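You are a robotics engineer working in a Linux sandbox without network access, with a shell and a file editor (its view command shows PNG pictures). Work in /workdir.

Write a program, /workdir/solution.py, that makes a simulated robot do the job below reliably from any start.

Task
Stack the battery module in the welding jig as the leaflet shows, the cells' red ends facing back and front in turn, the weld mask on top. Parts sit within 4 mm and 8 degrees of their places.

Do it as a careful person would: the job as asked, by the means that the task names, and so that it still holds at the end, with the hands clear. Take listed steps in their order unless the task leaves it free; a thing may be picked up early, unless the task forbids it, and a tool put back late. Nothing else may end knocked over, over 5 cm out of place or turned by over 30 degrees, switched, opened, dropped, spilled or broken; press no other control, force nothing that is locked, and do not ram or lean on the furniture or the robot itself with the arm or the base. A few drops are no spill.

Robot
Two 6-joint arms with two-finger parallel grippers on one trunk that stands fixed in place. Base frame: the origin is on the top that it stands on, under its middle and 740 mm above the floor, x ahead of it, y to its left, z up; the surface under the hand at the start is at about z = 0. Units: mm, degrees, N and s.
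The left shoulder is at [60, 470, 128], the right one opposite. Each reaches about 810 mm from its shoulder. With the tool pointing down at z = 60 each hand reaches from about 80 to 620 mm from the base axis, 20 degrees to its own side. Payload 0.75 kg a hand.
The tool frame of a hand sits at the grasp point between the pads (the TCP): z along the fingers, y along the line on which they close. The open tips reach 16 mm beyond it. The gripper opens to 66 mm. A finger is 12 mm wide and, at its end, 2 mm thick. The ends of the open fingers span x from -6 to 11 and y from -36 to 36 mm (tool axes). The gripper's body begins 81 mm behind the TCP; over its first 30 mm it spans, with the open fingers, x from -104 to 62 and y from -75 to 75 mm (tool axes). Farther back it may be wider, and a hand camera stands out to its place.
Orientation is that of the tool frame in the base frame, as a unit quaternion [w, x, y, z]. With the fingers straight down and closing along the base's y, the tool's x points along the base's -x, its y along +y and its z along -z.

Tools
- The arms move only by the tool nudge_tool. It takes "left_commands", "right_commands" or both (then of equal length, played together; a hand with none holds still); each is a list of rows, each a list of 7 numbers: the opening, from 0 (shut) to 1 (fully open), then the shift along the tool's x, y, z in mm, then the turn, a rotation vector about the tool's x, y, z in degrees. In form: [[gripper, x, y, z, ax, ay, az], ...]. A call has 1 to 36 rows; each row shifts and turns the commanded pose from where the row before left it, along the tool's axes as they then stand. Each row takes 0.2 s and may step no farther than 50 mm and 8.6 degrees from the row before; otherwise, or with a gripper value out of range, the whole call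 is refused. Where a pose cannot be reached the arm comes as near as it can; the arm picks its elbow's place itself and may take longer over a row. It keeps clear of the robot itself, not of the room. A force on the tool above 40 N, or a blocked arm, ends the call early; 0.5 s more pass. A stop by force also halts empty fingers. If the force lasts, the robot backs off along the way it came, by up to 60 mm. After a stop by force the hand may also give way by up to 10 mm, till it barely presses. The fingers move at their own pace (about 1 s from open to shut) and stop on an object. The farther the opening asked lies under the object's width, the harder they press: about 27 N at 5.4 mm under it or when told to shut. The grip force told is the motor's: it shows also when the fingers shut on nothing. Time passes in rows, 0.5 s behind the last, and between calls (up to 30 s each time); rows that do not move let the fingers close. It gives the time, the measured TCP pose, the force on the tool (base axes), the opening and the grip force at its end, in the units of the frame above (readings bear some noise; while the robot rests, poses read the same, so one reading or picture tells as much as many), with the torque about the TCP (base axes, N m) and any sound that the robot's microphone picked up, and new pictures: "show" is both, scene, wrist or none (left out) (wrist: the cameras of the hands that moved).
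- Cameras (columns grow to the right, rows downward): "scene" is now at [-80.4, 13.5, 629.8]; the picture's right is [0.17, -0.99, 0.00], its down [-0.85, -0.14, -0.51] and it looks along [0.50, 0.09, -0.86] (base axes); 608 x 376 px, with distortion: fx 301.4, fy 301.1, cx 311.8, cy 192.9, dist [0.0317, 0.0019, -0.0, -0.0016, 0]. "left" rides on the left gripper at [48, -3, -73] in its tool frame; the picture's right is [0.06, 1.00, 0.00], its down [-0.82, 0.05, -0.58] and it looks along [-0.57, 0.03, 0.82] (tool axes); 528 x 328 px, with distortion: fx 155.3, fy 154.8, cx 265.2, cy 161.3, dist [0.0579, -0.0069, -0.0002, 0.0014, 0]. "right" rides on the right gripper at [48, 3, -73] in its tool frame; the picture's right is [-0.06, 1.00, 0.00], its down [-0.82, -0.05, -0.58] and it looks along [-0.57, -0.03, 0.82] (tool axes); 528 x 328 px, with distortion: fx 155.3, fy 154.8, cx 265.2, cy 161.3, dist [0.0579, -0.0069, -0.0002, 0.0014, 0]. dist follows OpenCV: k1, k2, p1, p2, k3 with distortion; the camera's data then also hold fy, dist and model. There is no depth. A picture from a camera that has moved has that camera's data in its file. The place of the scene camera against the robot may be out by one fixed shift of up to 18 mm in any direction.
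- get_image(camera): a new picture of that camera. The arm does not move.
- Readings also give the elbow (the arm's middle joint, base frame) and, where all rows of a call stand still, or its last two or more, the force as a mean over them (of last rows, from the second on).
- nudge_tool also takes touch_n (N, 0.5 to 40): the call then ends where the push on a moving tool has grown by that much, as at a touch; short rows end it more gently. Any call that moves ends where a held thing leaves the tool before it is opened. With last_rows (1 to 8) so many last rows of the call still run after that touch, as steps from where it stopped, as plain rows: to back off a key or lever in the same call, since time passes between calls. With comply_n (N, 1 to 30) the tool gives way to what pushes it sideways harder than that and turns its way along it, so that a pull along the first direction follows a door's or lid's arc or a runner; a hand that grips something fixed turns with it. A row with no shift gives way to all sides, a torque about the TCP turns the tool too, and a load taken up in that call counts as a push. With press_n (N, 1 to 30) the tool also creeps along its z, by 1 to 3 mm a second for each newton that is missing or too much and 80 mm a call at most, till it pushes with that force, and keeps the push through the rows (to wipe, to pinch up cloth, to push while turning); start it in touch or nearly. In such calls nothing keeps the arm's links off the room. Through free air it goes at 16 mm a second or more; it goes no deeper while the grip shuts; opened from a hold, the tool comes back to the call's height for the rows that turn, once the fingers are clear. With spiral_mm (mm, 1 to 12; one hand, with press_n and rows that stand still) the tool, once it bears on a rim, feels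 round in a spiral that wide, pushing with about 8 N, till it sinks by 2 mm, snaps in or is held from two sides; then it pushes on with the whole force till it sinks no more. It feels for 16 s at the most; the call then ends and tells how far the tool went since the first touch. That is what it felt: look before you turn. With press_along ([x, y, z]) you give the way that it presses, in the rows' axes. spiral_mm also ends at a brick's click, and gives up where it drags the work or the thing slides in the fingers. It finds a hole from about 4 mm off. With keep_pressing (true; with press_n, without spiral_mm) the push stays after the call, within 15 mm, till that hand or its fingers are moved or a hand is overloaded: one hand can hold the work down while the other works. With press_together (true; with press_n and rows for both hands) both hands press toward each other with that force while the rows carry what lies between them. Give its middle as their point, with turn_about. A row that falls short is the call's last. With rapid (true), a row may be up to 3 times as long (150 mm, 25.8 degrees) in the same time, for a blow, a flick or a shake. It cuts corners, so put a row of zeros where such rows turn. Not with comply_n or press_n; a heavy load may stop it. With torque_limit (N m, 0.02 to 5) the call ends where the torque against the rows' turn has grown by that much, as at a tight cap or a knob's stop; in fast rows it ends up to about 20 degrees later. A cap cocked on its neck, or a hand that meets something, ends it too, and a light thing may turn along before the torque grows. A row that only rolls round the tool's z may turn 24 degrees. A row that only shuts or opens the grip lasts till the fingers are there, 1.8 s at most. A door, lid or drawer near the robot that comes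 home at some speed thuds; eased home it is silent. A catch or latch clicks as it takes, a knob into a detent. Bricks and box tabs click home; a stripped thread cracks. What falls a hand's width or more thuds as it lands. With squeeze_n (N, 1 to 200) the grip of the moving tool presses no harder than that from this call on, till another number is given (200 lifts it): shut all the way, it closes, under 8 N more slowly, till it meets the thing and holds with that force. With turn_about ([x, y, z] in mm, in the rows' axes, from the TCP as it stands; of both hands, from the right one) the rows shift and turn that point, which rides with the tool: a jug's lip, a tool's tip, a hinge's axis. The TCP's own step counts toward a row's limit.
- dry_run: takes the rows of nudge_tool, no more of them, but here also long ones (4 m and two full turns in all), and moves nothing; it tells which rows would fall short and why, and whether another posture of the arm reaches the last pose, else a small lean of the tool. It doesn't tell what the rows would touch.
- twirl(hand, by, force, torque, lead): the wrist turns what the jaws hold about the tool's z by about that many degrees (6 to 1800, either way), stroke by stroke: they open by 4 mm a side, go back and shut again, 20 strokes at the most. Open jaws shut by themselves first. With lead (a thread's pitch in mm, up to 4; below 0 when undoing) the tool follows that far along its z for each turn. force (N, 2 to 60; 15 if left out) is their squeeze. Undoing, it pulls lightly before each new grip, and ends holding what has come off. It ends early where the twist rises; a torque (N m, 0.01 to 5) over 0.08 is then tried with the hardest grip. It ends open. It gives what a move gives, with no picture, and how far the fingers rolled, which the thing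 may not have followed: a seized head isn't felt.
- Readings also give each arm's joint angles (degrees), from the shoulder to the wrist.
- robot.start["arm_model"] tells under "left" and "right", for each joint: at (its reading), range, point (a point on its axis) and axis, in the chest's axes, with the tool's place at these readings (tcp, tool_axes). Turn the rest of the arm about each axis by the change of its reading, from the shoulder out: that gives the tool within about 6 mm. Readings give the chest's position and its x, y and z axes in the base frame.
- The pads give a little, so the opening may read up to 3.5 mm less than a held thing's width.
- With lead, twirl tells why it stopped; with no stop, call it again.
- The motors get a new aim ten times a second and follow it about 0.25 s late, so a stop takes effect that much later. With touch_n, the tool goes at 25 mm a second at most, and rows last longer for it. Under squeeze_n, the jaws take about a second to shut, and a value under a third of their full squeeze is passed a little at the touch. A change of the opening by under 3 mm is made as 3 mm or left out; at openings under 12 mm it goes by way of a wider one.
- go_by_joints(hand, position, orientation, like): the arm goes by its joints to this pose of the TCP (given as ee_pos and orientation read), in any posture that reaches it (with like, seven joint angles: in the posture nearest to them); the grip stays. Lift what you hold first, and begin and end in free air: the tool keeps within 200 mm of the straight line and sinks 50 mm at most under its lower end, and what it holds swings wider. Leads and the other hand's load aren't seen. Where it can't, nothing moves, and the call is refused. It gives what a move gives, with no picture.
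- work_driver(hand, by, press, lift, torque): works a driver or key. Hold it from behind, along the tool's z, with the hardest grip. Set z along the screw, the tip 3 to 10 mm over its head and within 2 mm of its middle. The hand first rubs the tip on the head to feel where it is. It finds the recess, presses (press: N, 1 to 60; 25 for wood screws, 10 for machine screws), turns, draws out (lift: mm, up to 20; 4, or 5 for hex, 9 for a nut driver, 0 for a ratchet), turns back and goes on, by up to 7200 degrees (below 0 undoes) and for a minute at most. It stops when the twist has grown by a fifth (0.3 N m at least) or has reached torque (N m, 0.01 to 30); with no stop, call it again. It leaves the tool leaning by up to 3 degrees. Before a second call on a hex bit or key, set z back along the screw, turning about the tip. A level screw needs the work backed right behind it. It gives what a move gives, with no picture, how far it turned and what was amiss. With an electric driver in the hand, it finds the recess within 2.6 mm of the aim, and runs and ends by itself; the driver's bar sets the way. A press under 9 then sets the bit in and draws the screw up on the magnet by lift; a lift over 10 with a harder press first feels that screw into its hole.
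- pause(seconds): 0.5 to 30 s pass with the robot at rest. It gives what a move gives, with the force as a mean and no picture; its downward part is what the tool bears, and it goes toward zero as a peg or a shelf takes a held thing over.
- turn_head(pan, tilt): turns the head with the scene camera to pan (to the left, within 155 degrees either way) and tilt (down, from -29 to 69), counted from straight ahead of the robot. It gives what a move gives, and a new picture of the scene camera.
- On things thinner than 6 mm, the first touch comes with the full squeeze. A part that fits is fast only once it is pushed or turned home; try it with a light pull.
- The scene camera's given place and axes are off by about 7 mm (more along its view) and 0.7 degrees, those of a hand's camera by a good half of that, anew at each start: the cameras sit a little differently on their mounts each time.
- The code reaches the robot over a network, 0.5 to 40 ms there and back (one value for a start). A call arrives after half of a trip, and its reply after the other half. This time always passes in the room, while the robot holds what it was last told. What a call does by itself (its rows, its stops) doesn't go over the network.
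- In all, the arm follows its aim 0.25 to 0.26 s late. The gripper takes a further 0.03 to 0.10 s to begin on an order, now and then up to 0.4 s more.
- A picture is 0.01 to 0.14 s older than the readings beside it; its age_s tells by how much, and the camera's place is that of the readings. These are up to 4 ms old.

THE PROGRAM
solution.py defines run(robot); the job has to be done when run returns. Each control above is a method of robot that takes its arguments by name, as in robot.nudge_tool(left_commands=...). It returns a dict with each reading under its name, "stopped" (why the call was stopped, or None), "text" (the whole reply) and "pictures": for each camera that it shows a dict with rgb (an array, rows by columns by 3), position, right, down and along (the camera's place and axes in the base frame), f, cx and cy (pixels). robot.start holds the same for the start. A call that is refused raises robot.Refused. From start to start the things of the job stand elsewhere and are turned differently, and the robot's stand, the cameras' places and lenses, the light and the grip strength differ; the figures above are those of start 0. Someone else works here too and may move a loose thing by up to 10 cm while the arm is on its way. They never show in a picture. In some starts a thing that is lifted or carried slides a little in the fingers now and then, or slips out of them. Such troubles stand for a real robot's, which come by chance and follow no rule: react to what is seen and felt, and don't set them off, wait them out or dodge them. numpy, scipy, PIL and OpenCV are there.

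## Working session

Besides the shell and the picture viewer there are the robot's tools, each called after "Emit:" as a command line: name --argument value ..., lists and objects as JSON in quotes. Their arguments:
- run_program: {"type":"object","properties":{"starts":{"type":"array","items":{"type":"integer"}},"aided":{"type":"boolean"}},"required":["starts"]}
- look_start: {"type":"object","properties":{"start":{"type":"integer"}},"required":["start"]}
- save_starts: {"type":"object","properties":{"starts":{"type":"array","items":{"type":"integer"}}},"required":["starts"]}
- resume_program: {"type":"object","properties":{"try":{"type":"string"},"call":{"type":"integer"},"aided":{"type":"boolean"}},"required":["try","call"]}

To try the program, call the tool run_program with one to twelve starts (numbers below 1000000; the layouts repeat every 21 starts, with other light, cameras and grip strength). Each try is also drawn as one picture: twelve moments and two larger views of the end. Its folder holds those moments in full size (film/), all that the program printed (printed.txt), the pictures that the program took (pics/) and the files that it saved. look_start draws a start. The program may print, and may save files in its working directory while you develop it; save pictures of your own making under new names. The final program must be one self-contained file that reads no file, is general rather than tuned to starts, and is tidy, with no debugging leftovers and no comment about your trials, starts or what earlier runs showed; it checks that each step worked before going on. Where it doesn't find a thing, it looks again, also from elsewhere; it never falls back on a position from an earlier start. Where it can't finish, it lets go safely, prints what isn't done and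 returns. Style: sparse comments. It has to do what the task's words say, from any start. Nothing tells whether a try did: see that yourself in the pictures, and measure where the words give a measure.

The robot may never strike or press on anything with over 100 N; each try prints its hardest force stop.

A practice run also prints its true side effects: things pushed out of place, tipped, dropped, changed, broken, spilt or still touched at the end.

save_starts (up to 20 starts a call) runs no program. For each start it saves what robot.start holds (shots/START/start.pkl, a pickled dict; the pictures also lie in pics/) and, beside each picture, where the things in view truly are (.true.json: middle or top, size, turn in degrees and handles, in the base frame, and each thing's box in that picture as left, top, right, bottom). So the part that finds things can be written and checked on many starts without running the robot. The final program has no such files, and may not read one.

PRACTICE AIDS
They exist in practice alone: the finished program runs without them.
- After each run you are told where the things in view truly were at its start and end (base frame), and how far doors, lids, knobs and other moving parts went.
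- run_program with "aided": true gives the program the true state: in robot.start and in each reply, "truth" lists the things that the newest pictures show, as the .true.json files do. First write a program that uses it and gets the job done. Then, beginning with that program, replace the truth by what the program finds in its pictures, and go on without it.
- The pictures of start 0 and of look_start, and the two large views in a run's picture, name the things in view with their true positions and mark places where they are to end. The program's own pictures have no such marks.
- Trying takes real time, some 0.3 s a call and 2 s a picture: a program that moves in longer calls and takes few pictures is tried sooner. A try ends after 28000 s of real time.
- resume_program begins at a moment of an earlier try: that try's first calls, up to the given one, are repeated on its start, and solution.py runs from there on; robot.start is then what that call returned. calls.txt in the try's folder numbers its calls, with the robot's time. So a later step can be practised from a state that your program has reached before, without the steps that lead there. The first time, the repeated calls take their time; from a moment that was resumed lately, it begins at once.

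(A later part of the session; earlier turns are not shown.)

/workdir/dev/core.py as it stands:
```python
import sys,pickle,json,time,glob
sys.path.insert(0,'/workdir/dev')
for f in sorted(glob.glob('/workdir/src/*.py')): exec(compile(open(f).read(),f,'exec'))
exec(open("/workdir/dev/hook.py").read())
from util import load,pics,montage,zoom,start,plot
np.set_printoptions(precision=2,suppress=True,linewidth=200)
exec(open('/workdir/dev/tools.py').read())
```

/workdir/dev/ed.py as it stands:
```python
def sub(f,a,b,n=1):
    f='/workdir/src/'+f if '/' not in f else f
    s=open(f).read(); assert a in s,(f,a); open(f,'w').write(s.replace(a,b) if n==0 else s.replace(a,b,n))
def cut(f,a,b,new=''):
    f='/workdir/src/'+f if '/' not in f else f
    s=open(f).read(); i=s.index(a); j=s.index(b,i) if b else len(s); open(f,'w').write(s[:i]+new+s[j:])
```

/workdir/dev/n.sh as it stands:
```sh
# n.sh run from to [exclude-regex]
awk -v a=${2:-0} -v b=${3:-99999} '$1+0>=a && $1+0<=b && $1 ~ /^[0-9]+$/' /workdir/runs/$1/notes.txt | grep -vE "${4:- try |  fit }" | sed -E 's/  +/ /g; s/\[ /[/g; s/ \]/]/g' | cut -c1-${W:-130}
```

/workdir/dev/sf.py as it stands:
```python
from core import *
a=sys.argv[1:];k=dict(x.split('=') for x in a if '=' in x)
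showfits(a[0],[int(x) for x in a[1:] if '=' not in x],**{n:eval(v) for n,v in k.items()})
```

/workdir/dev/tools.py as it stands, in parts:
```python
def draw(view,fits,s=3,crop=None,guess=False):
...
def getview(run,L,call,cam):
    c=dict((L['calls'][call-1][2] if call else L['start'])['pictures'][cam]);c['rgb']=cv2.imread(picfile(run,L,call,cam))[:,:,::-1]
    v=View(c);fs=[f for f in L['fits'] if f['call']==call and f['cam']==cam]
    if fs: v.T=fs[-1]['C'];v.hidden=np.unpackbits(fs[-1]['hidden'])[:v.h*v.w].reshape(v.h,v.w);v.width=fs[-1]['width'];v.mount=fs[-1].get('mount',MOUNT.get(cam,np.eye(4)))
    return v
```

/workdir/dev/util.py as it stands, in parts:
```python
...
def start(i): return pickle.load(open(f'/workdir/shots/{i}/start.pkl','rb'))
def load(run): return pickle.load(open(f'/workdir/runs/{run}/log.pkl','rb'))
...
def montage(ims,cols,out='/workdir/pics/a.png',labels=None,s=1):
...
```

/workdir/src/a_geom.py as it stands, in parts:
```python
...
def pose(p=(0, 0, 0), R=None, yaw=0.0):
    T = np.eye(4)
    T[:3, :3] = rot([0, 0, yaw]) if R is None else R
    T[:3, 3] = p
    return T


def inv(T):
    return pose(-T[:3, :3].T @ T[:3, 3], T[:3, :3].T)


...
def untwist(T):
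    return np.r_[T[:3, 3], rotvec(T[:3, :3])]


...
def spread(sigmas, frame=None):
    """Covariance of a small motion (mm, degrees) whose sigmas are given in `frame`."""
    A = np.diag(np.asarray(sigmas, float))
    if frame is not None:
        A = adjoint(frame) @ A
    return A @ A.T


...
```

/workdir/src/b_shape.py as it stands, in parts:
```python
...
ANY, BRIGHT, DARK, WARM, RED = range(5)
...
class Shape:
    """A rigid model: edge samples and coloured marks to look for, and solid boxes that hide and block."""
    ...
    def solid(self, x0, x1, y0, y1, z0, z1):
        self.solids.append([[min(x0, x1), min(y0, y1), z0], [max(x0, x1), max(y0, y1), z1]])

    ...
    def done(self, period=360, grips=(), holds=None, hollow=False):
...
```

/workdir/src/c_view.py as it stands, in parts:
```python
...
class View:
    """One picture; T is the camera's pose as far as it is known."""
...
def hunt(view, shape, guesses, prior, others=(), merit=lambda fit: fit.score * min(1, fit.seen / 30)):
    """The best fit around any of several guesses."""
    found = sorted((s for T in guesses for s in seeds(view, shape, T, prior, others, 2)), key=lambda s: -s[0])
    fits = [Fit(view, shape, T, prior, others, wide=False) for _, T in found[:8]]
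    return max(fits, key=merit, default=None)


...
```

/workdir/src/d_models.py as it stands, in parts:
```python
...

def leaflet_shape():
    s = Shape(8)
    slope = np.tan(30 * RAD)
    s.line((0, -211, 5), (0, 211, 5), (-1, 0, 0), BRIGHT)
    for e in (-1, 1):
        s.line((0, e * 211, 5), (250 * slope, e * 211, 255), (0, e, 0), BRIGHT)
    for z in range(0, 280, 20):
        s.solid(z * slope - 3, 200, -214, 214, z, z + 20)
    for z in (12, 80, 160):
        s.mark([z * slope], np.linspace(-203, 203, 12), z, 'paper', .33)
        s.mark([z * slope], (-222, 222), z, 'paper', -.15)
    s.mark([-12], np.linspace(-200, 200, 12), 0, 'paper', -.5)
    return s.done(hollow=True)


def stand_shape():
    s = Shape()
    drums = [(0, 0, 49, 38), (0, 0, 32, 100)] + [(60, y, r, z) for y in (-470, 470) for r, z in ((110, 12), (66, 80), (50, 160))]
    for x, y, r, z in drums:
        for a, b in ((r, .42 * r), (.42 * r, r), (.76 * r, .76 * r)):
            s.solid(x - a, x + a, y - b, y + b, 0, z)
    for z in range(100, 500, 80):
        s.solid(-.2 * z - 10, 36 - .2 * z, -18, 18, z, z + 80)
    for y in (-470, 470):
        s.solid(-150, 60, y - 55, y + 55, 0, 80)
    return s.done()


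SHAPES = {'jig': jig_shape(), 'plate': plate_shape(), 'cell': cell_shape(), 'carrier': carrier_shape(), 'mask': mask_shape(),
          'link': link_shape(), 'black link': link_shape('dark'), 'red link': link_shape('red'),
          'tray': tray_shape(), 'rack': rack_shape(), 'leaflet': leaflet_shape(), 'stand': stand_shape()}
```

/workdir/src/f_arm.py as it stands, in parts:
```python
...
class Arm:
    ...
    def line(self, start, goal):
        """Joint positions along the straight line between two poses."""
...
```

View /workdir/runs/016_start3/film.png

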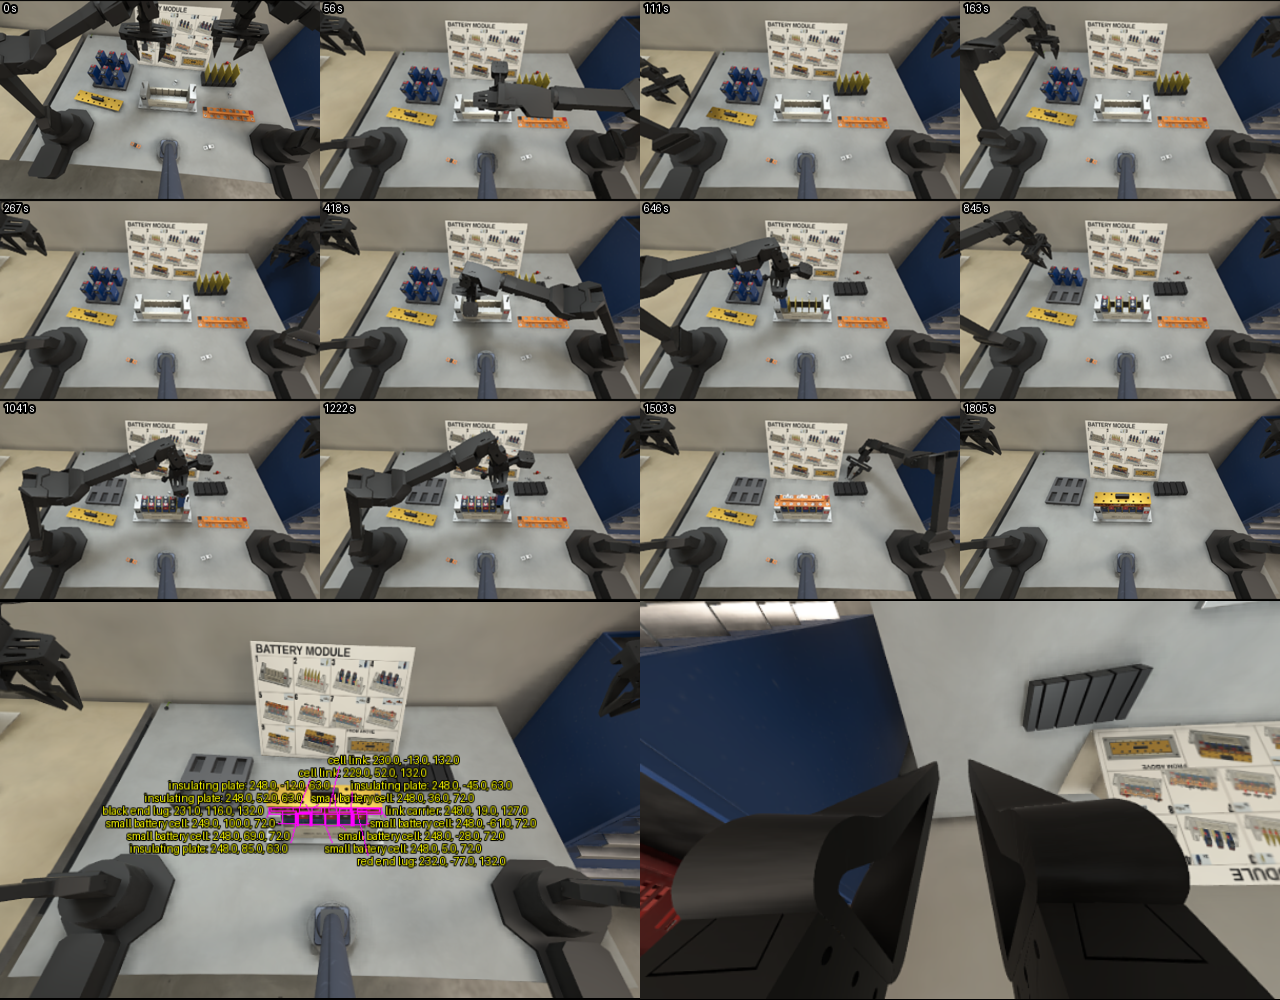

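```bash
cd /workdir; W=170 bash dev/n.sh 016_start2 0 9999 ' try '; 
```

```text
0 fit 0 stand held 0.71 172 [5.2 -2.7 -8.2 -0.1 0.2 -0.2] chi 2.81
0 fit 1 stand held 0.79 193 [-3.5 0.4 3.6 0. -0.1 0.3] chi 1.73
3 jig 0.56 222.98
3 fit 2 jig 0.57 224 [-0.3 0. 10.4 -0.1 -0.4 0.] chi 0.98
3 fit 3 leaflet 0.35 118 [-12.8 -23.7 -0.4 -0.3 -0. 8.1] chi 3.26
3 sweep tray 0.62 [336. 259. 0. 0. 0. 4.]
3 fit 4 tray 0.68 76 [5.6 -0.5 0.6 0.1 0. -0.7] chi 0.60
3 sweep rack 0.72 [369. -299. 0. 0. 0. 176.]
3 fit 5 rack 0.58 57 [-7.3 4.6 -0.6 -0.1 -0. 1.2] chi 0.95
3 sweep carrier 0.99 [99. -275. 0. 0. 0. 52.]
3 fit 6 carrier 0.61 229 [-1.3 0.6 1. -0.1 0.1 0.5] chi 0.61
3 sweep mask 1.00 [189. 301. 0. 0. 0. 0.]
3 fit 7 mask 0.63 131 [0.5 5.2 0.8 0.1 -0. 0.6] chi 0.75
5 fit 8 jig 0.57 336 [16.2 -23.3 3.3 -1.5 -0.3 3.9] chi 3.58
7 fit 9 jig 0.56 362 [-0.6 -2.1 2.6 0. -0.3 0.1] chi 2.64
9 fit 10 jig 0.58 365 [-2.6 -1.5 0.3 -0.5 0.2 0.] chi 2.66
11 fit 11 jig 0.63 293 [-0.1 -3.1 1.2 -0.4 -0.2 0.1] chi 2.80
11 offsets left 4 [-0.7 -0.9 0.3 1.5 3. -5.] [189.9 -27.2 -0. 0. -0. -0.1]
14 fit 12 jig 0.54 347 [12.9 -1.1 -4.1 -0.6 -3.3 3.3] chi 1.98
16 fit 13 jig 0.55 350 [2.3 0.2 0. -0. -0.4 0.] chi 1.69
18 fit 14 jig 0.54 350 [-2.1 -1.3 -0.4 0.2 0.4 0.] chi 2.77
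20 fit 15 jig 0.57 304 [-0.4 1.9 0.4 0.3 -0.1 -0.1] chi 1.79
20 offsets right 4 [0. -0.3 -0.4 1.8 1.5 3.2] [191.2 -27.6 -0.1 0. -0. 0.1]
22 fit 16 jig 0.57 224 [3.5 8. 10.5 0. -0.4 -0.2] chi 1.34
22 leads link 1.00 [42. -137.] link 1.00 [339. 19.] link 0.99 [321. -56.] link 0.98 [234. -503.] link 0.88 [192. 583.] link 0.85 [354. -503.] link 0.82 [585. 190.] black 
24 confirm link 0.61 88.85 0.88 [49.4 -135.8 0. 0. 0. 119.2]
24 fit 17 link 0.61 88 [-0.1 0. -0.5 -0. 0. 0.1] chi 0.47
27 confirm link 0.66 138.57 0.39 [342.8 22.1 0. 0. 0. 125.1]
27 fit 18 link 0.66 139 [-0. 0.1 0.5 0.4 0.1 -0.] chi 1.07
30 confirm link 0.71 109.98 0.87 [321. -53.8 0. 0. 0. 71.9]
30 fit 19 link 0.71 109 [0. -0. -0. 0.4 0. 0.] chi 0.84
32 confirm link 0.74 95.87 0.95 [236.7 -498.3 0. 0. 0. 114.7]
32 fit 20 link 0.74 95 [-0. -0. 0.1 -0.1 0. -0.] chi 0.22
35 confirm link 0.18 119.62 0.44 [188.1 574.7 0. 0. 0. 90.2]
35 confirm link 0.21 122.89 0.13 [147.3 589.2 0. 0. 0. 78.4]
38 confirm link 0.59 110.58 0.03 [347.4 -493.4 0. 0. 0. 123.4]
38 confirm link 0.16 106.95 -0.06 [353.4 -469.8 0. 0. 0. 28.8]
41 confirm link 0.19 80.89 0.07 [596. 152.6 0. 0. 0. 88.9]
41 confirm link 0.17 125.70 0.19 [552.5 152.9 0. 0. 0. 89.2]
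43 confirm black link 0.80 101.31 0.84 [117.9 188. 0. -0. -0. -175.2]
43 fit 21 black link 0.79 101 [-0. 0.1 0.6 -0.2 0. 0.] chi 0.83
46 confirm red link 0.74 108.54 1.00 [347.9 -493.8 0. 0. 0. 123.4]
46 fit 22 red link 0.73 108 [0. 0. 1.3 -0. -0. -0.] chi 1.44
48 STOPPED stopped in row 22 (left hand): the force on the tool passed its limit at 40 N (the readings are from after the stop); the commanded pose is now the measured on
```

View /workdir/runs/016_start2/film.png

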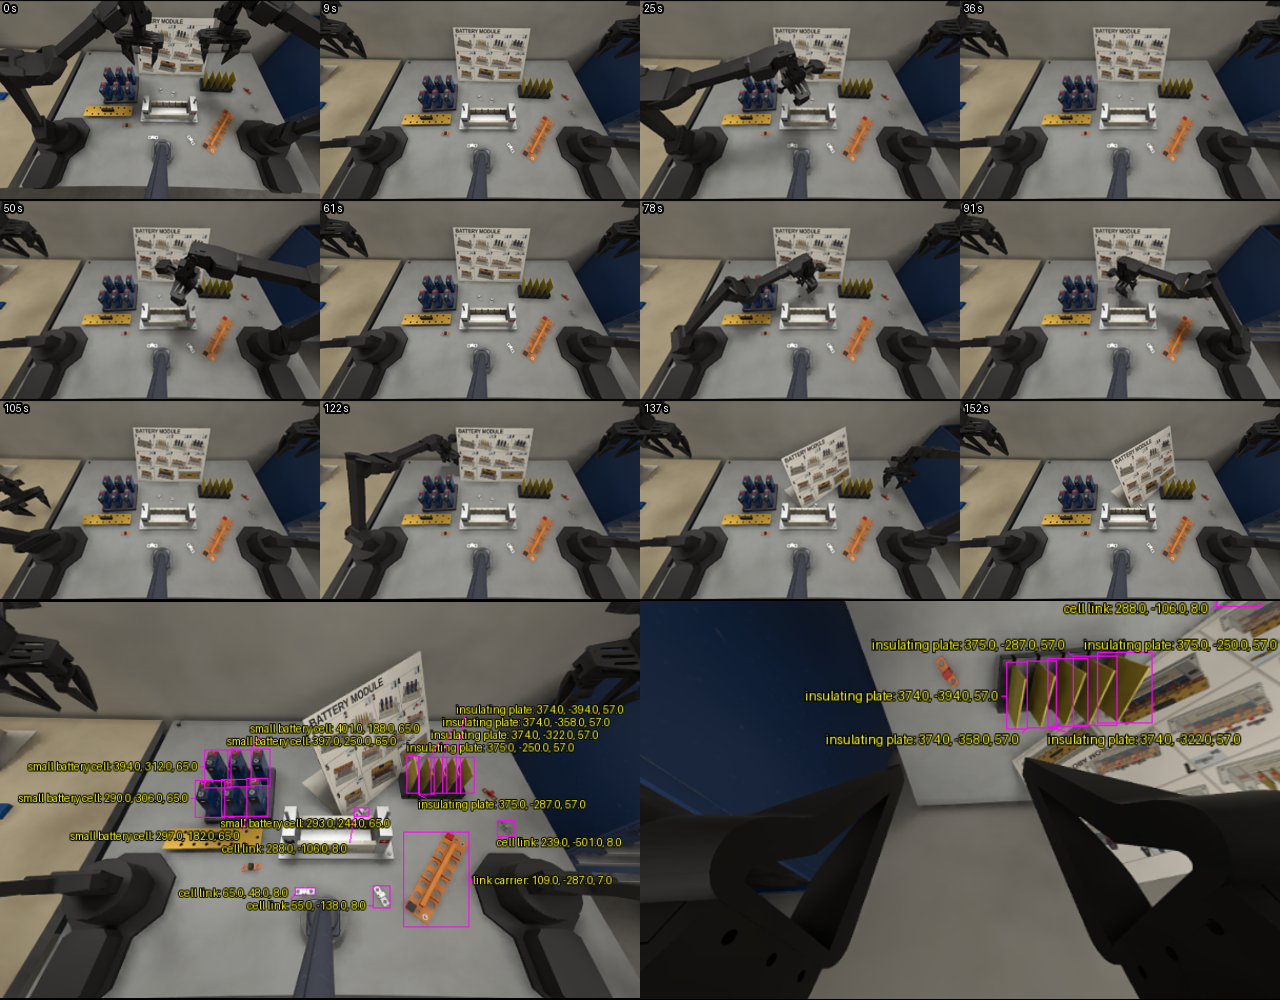

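```bash
cd /workdir; ls runs/016_start2 runs/016_start2/film; sed -n 44,53p runs/016_start2/calls.txt | cut -c1-250; cd dev; python - <<'E'
from core import *
L=pickle.load(open('../runs/016_start2/log.pkl','rb'))
for a in L['arms'][-8:]: print(a['call'],a['hand'],a['q'],a['command'],untwist(a['tool']))
n,k,d=L['calls'][47]
print(d['text'])
print(np.array(k['left_commands']))
E
```

```text
runs/016_start2:
calls.txt
film
film.png
log.pkl
notes.txt
pics
printed.txt
solution.py

runs/016_start2/film:
00_0s.png
01_9s.png
02_25s.png
03_36s.png
04_50s.png
05_61s.png
06_78s.png
07_91s.png
08_105s.png
09_122s.png
10_137s.png
11_152s.png
44 133.7 s nudge_tool
45 136.6 s nudge_tool
46 137.3 s nudge_tool
47 140.6 s nudge_tool
48 145.7 s nudge_tool
49 146.8 s nudge_tool
50 147.9 s nudge_tool
51 152.5 s nudge_tool
44 left [  0.24 -19.22  95.02  -0.52  93.7    4.14] [  0.54 -19.4   93.61  -1.4   94.12   4.59] [331.81 469.32 309.07   0.5  171.78  -1.31]
45 right [ -6.46   8.79 111.79  -1.6   68.91  -4.18] [ -6.82   8.72 113.14  -1.72  68.25  -4.14] [ 386.32 -505.84   69.93   -8.36 -169.56   -1.12]
46 right [ -6.46   8.78 111.87  -1.61  68.79  -4.18] [ -6.82   8.72 113.14  -1.72  68.25  -4.14] [ 386.22 -505.85   69.63   -8.36 -169.61   -1.11]
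47 right [  0.22 -21.85  95.41  -2.1   95.33  -2.77] [  0.15 -21.51  94.26  -1.83  95.57  -3.13] [ 325.08 -469.71  319.88    0.56  169.69   -0.41]
48 left [52.14 40.56 31.76 -3.3  99.39  4.91] [59.85 45.44 34.8  -1.6  97.88  4.83] [404.6   49.66 213.64  74.66 157.22  -1.42]
49 left [52.13 40.61 31.66 -3.3  99.44  4.9 ] [52.14 40.56 31.76 -3.3  99.39  4.91] [404.7   49.66 213.74  74.66 157.22  -1.42]
50 left [52.1  40.59 31.69 -3.25 99.4   4.89] [52.13 40.61 31.66 -3.3  99.44  4.9 ] [404.79  49.66 213.74  74.66 157.21  -1.5 ]
51 left [ -0.66 -20.82  94.36   0.21  93.53   3.9 ] [  0.56 -20.88  93.98  -1.4   93.96   4.87] [328.36 471.05 320.41  -0.24 169.33  -2.13]
time: 145.7
left_ee_pos: [409.7, 38.9, 211.0]
left_orientation: [0.077, 0.393, 0.916, -0.01]
left_contact_force: [-2.3, 4.0, -1.7]
left_moment: [0.03, 0.03, 0.02]
left_gripper_width: 66.0
left_grasp_force: 0.1
left_joint angles: [52.1, 40.6, 0.0, 31.7, -3.3, 99.4, 4.9]
left_elbow: [208.2, 280.0, 317.1]
right_ee_pos: [329.9, -476.4, 319.1]
right_orientation: [0.098, -0.022, 0.995, -0.02]
right_contact_force: [-0.6, -0.7, -0.5]
right_moment: [0.01, 0.09, -0.01]
right_gripper_width: 66.0
right_grasp_force: 0.1
right_joint angles: [0.2, -21.9, 0.0, 95.2, -2.1, 95.4, -2.8]
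right_elbow: [4.0, -470.1, 429.1]
left joints allow a turn about the tool's z of: [180.0, -170.0]
chest position: [0.2, -0.0, 128.1]
chest axes: [[1.0, 0.0, 0.0], [0.0, 1.0, 0.0], [0.0, 0.0, 1.0]]
head pan, tilt: [0.0, 58.1]
stops so far: 1, the hardest at 40 N
stopped in row 22 (left hand): the force on the tool passed its limit at 40 N (the readings are from after the stop); the commanded pose is now the measured one
[[  1.    -5.56  -9.17   0.72   0.26   0.17   1.69]
 [  1.   -12.26 -13.61   2.03   0.16   0.33   2.46]
 [  1.   -17.73 -22.67   4.03   0.5    0.5    3.14]
 [  1.   -16.58 -23.31   5.12   0.45   0.48   3.58]
 [  1.   -15.65 -23.7    6.08   0.41   0.46   3.46]
 [  1.   -14.75 -24.04   6.92   0.37   0.44   3.36]
 [  1.   -13.87 -24.33   7.68   0.33   0.42   3.26]
 [  1.   -13.02 -24.59   8.35   0.3    0.4    3.18]
 [  1.   -12.2  -24.81   8.95   0.27   0.39   3.1 ]
 [  1.   -11.37 -24.95   9.47   0.24   0.37   3.02]
 [  1.   -10.6  -25.12   9.96   0.21   0.36   2.96]
 [  1.    -9.85 -25.25  10.39   0.19   0.35   2.9 ]
 [  1.    -9.11 -25.34  10.77   0.16   0.34   2.84]
 [  1.    -8.4  -25.45  11.12   0.14   0.33   2.79]
 [  1.    -7.7  -25.5   11.42   0.12   0.32   2.74]
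 [  1.    -7.03 -25.58  11.71   0.1    0.31   2.7 ]
 [  1.    -6.37 -25.61  11.96   0.08   0.3    2.66]
 [  1.    -5.73 -25.66  12.19   0.07   0.3    2.62]
 [  1.    -5.1  -25.69  12.41   0.05   0.29   2.59]
 [  1.    -3.53 -19.25   9.42   0.03   0.21   1.92]
 [  1.    -2.04 -11.54   5.7    0.01   0.13   1.15]
 [  1.    -0.68  -3.86   1.91   0.     0.04   0.38]]
```

```bash
cd /workdir/dev; grep -h "leaflet" ../runs/016*/notes.txt; python sf.py 016_start2 3 s=2; python - <<'E'
from core import *
for r in ('016_start2','016_start3','016_start9'):
    L=pickle.load(open(f'../runs/{r}/log.pkl','rb'))
    f=L['fits'][3];print(untwist(f['C']@f['guess']),untwist(f['C']@f['T']))
E
grep -n "def picfile" -A22 tools.py | head -60
```

```text
3   fit 3 leaflet  0.35 118 [-12.8 -23.7  -0.4  -0.3  -0.    8.1] chi 3.26
3   fit 3 leaflet  0.77 126 [-1.4 -6.8  1.5  0.1 -0.3  3.6] chi 1.52
3   fit 3 leaflet  0.86 128 [-4.   4.7  3.   0.1 -0.5 -3.2] chi 2.10
[593.   7.  -0.  -0.  -0. -11.] [575.87 -13.81  -0.42  -0.28   0.01  -2.94]
[485.  10.  -0.   0.   0.  -8.] [482.71   3.42   1.54   0.04  -0.28  -4.39]
[431.  19.  -0.   0.   0.   4.] [426.67  23.36   3.03   0.12  -0.51   0.81]
73:def picfile(run,L,call,cam):
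74-    if call==0: return f'/workdir/runs/{run}/pics/000_{cam}.png'
75-    n=sum(cam in c[2]['pictures'] for c in L['calls'][:call])
76-    fs=sorted(glob.glob(f'/workdir/runs/{run}/pics/*_{cam}.png'),key=lambda f:int(f.split('/')[-1].split('_')[0]))
77-    total=sum(cam in c[2]['pictures'] for c in L['calls'])
78-    return fs[len(fs)-total+n-1]
79-def getview(run,L,call,cam):
80-    c=dict((L['calls'][call-1][2] if call else L['start'])['pictures'][cam]);c['rgb']=cv2.imread(picfile(run,L,call,cam))[:,:,::-1]
81-    v=View(c);fs=[f for f in L['fits'] if f['call']==call and f['cam']==cam]
82-    if fs: v.T=fs[-1]['C'];v.hidden=np.unpackbits(fs[-1]['hidden'])[:v.h*v.w].reshape(v.h,v.w);v.width=fs[-1]['width'];v.mount=fs[-1].get('mount',MOUNT.get(cam,np.eye(4)))
83-    return v
```

View /workdir/pics/a.png

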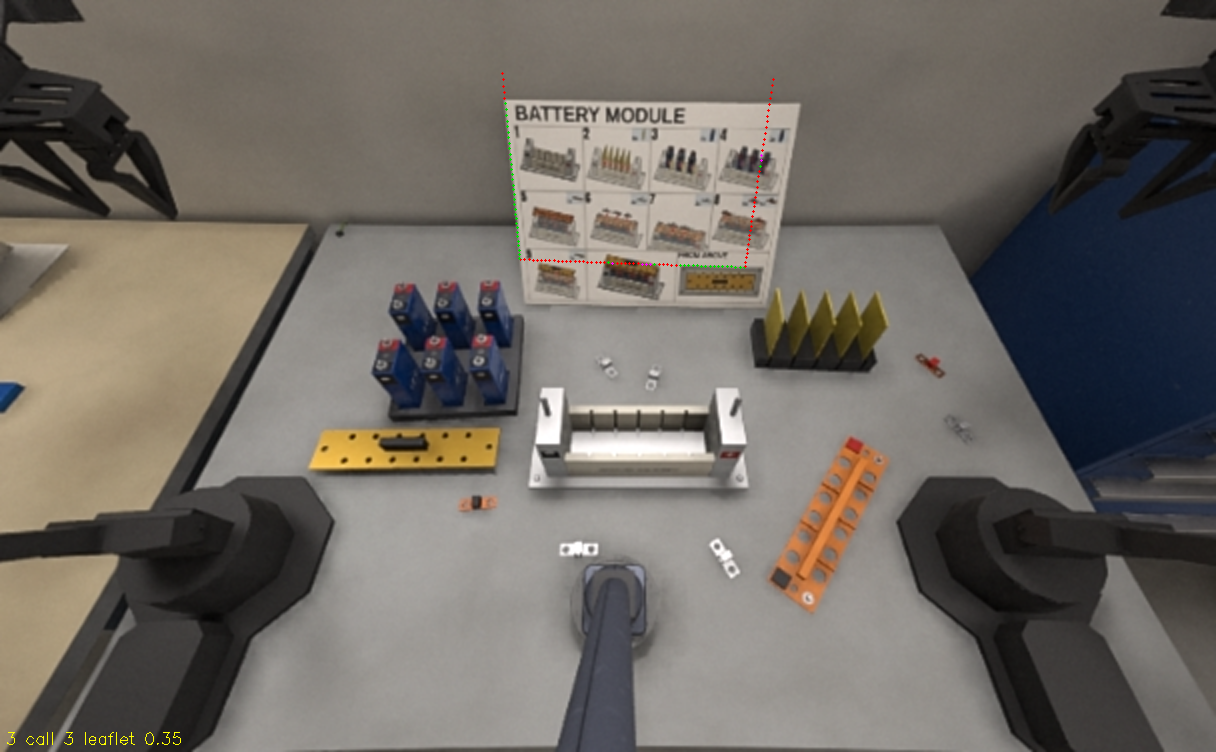

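```bash
cd /workdir/dev; cat g_leaf.py; cat util.py | head -40; ls ../shots | head -30
```

```text
from core import *
def leaf(g):
    globals().update(g);s=Shape(8);t=np.tan(A*RAD)
    s.solid(100,101,0,1,0,1)
    s.line((0,-W,Z),(0,W,Z),(-1,0,0),BRIGHT)
    for e in (-1,1): s.line((0,e*W,Z),(250*t,e*W,Z+250),(0,e,0),ANY)
    return s.done()
run='015_start24';L=load(run)
job=restore(L['states'][97],None)
items=[]
for c in (3,26,52,55,58,64,69,73,78,83):
    cam=list(L['calls'][c-1][2]['pictures'])[0];v=getview(run,L,c,cam)
    if cam!='scene':
        arm=job.arms[cam=='right'];q=[a for a in L['arms'] if a['call']==c][0]['q'];v.T=arm.tool(q)@job.belief[arm.mount]
    items.append([v,inv(v.T)@pose([483,16,0],yaw=-3),spread([3,3,.5,.2,.2,.5]),()])
g,fits=geomfit(leaf,dict(W=211,Z=3,A=30),['W','Z','A'],items,6,reach=4)
for f in fits: print(untwist(f.view.T@f.T))
montage([draw(f.view,[f],1)[:328,:528] for f in fits[1:]],3)
import numpy as np, cv2, json, pickle
def K(p): return np.array([[p['f'],0,p['cx']],[0,p.get('fy',p['f']),p['cy']],[0,0,1.]])
def Rc(p): return np.array([p['right'],p['down'],p['along']],float).T
def ray(p,uv):
    uv=np.array(uv,float).reshape(-1,1,2)
    n=cv2.undistortPointsIter(uv,K(p),np.array(p['dist'],float),None,None,(3,50,1e-9)).reshape(-1,2)
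    return np.c_[n,np.ones(len(n))]@Rc(p).T
def onz(p,uv,z=0):
    d=ray(p,uv);o=np.array(p['position'],float)
    return o+d*((z-o[2])/d[:,2])[:,None]
def proj(p,X):
    X=(np.array(X,float).reshape(-1,3)-np.array(p['position']))@Rc(p)
    return cv2.projectPoints(X,np.zeros(3),np.zeros(3),K(p),np.array(p['dist'],float))[0].reshape(-1,2)
def start(i): return pickle.load(open(f'/workdir/shots/{i}/start.pkl','rb'))
def load(run): return pickle.load(open(f'/workdir/runs/{run}/log.pkl','rb'))
def pics(run): return {l['tag'][4:]:list(l['d']['pictures'].values())[0] for l in load(run) if l['tag'].startswith('pic_')}
def montage(ims,cols,out='/workdir/pics/a.png',labels=None,s=1):
    v=[]
    for i,im in enumerate(ims):
        im=np.ascontiguousarray(im[:,:,::-1])
        if s!=1: im=cv2.resize(im,None,fx=s,fy=s,interpolation=cv2.INTER_CUBIC if s>1 else cv2.INTER_AREA)
        if labels: cv2.putText(im,str(labels[i]),(5,im.shape[0]-8),0,.55,(0,255,255),1)
        v.append(im)
    while len(v)%cols: v.append(v[0]*0)
    cv2.imwrite(out,np.vstack([np.hstack(v[j:j+cols]) for j in range(0,len(v),cols)]))
def zoom(im,x,y,w,h,s,grid=20):
    c=cv2.resize(im[y:y+h,x:x+w],None,fx=s,fy=s,interpolation=cv2.INTER_CUBIC)
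    for gx in range((x//grid+1)*grid,x+w,grid):
        X=int((gx-x+.5)*s);cv2.line(c,(X,0),(X,8),(255,0,255),1);cv2.putText(c,str(gx),(X-12,20),0,.4,(255,0,255),1)
    for gy in range((y//grid+1)*grid,y+h,grid):
        Y=int((gy-y+.5)*s);cv2.line(c,(0,Y),(8,Y),(255,0,255),1);cv2.putText(c,str(gy),(10,Y+4),0,.4,(255,0,255),1)
    return c
def plot(series,title='',w=260,h=220):
    im=np.full((h,w,3),255,'uint8');X=np.concatenate([s[0] for s in series]);Y=np.concatenate([s[1] for s in series])
    x0,x1,y0,y1=X.min(),X.max()+1e-6,Y.min(),Y.max()+1e-6
    for (x,y),c in zip(series,[(255,0,0),(0,0,255),(0,150,0),(200,0,200),(0,150,150),(90,90,90)]):
        P=np.c_[40+(np.array(x)-x0)/(x1-x0)*(w-50),h-20-(np.array(y)-y0)/(y1-y0)*(h-40)].astype(np.int32)
        cv2.polylines(im,[P],False,c,1,cv2.LINE_AA)
        for p in P: cv2.circle(im,tuple(p.tolist()),2,c,-1)
    for t,p in ((f'{y1:.2f}',(0,24)),(f'{y0:.2f}',(0,h-20)),(f'{x0:.2f}',(30,h-4)),(f'{x1:.2f}',(w-45,h-4)),(title,(50,12))): cv2.putText(im,t,p,0,.4,(0,0,0),1)
0
1
10
11
12
13
14
15
16
17
18
19
2
3
4
5
6
7
8
9
```

```bash
cd /workdir/dev; cat > /tmp/e.py <<'E'
import sys; sys.path.insert(0,'/workdir/dev')
from ed import *
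cut('d_models.py','def leaflet_shape():','def stand_shape','''def leaflet_shape():
    s = Shape(10)
    bottom, top = (0, 5), (LEAFLET_TOP[0], LEAFLET_TOP[1])
    s.line((0, -211, 5), (0, 211, 5), (-1, 0, 0), BRIGHT)
    s.line((top[0], -211, top[1]), (top[0], 211, top[1]), (0, 0, 1), BRIGHT)
    for e in (-1, 1):
        s.line((0, e * 211, 5), (top[0], e * 211, top[1]), (0, e, 0), BRIGHT)
    for z in range(0, 280, 20):
        s.solid(z * .577 - 3, 300, -214, 214, z, z + 20)
    return s.done(hollow=True)


LEAFLET_TOP = (148, 262)


''')
E
python /tmp/e.py; cat > t_leaf.py <<'E'
from core import *
V=[]
for r in sorted(glob.glob('/workdir/runs/0*')):
    r=r.split('/')[-1]
    if int(r[:3])<8: continue
    L=load(r)
    if 'scene' in L['calls'][2][2]['pictures']:
        v=getview(r,L,3,'scene');V.append((r,v))
V=list({r.split('_')[1]:(r,v) for r,v in V}.values())
V+=[(str(i),View(start(i)['pictures']['scene'])) for i in range(20)]
items=[];ims=[]
for r,v in V:
    t=time.time()
    guesses=[inv(v.T)@pose([x,y,0]) for x in range(380,621,60) for y in range(-150,151,75)]
    f=hunt(v,SHAPES['leaflet'],guesses,spread([13,16,4,.5,.5,3]))
    print(r,round(f.score,2),int(f.seen),untwist(v.T@f.T).round(),round(time.time()-t,1))
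    ims.append(draw(v,[f],1)[:200,150:470])
montage(ims,5)
E
python t_leaf.py
```

```text
016_start2 0.69 148 [464. -35.   7.   1.   1.  -1.] 0.9
016_start3 0.66 148 [479.   8.   6.  -1.   1.  -6.] 0.9
015_start21 0.66 148 [491.  58.   6.  -1.   0.  -1.] 0.9
015_start23 0.7 148 [473. -36.   7.   1.   1.  -0.] 0.9
015_start24 0.66 148 [486.   9.   5.   1.  -0.  -1.] 0.9
016_start9 0.71 148 [427.  22.   5.   1.   0.   3.] 1.0
0 0.65 102 [496.  73.  10.   0.  -0.  -1.] 0.7
1 0.51 131 [494. -51.  13.  -0.  -0.  -1.] 0.8
2 0.49 148 [468. -37.  21.  -0.  -0.  -1.] 1.0
3 0.5 141 [476.   5.  13.   0.  -0.  -4.] 0.8
4 0.68 148 [ 489. -111.   17.    1.    0.   -6.] 0.9
5 0.52 148 [514. -14.  15.   0.  -0.  -1.] 0.7
6 0.59 148 [502.  10.  13.   1.  -0.  -2.] 0.8
7 0.53 101 [512. 108. -10.  -0.   0.   1.] 0.7
8 0.85 99 [518.  80.  12.   0.  -0.   3.] 0.7
9 0.66 89 [432.  26.  13.   0.  -0.   0.] 0.6
10 0.48 148 [499. -31.  14.   0.  -0.  -0.] 0.8
11 0.62 82 [500. -24.  11.  -0.  -0.   0.] 0.7
12 0.66 148 [520. -60.   9.   1.   0.  -0.] 1.0
13 0.57 97 [536.  97.   3.   0.   0.  -1.] 0.8
14 0.61 96 [484.  -4.   6.  -0.  -0.   1.] 0.7
15 0.48 143 [516. -16.  11.   0.  -0.  -0.] 0.9
16 0.54 100 [514.  29.   7.  -0.  -0.  -0.] 0.7
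17 0.53 148 [502.  24.  15.  -1.  -0.   0.] 0.9
18 0.47 148 [418. -48.   9.   0.   0.  -1.] 0.8
19 0.41 148 [564.  -5.  -1.   0.  -0.  -1.] 1.0
```

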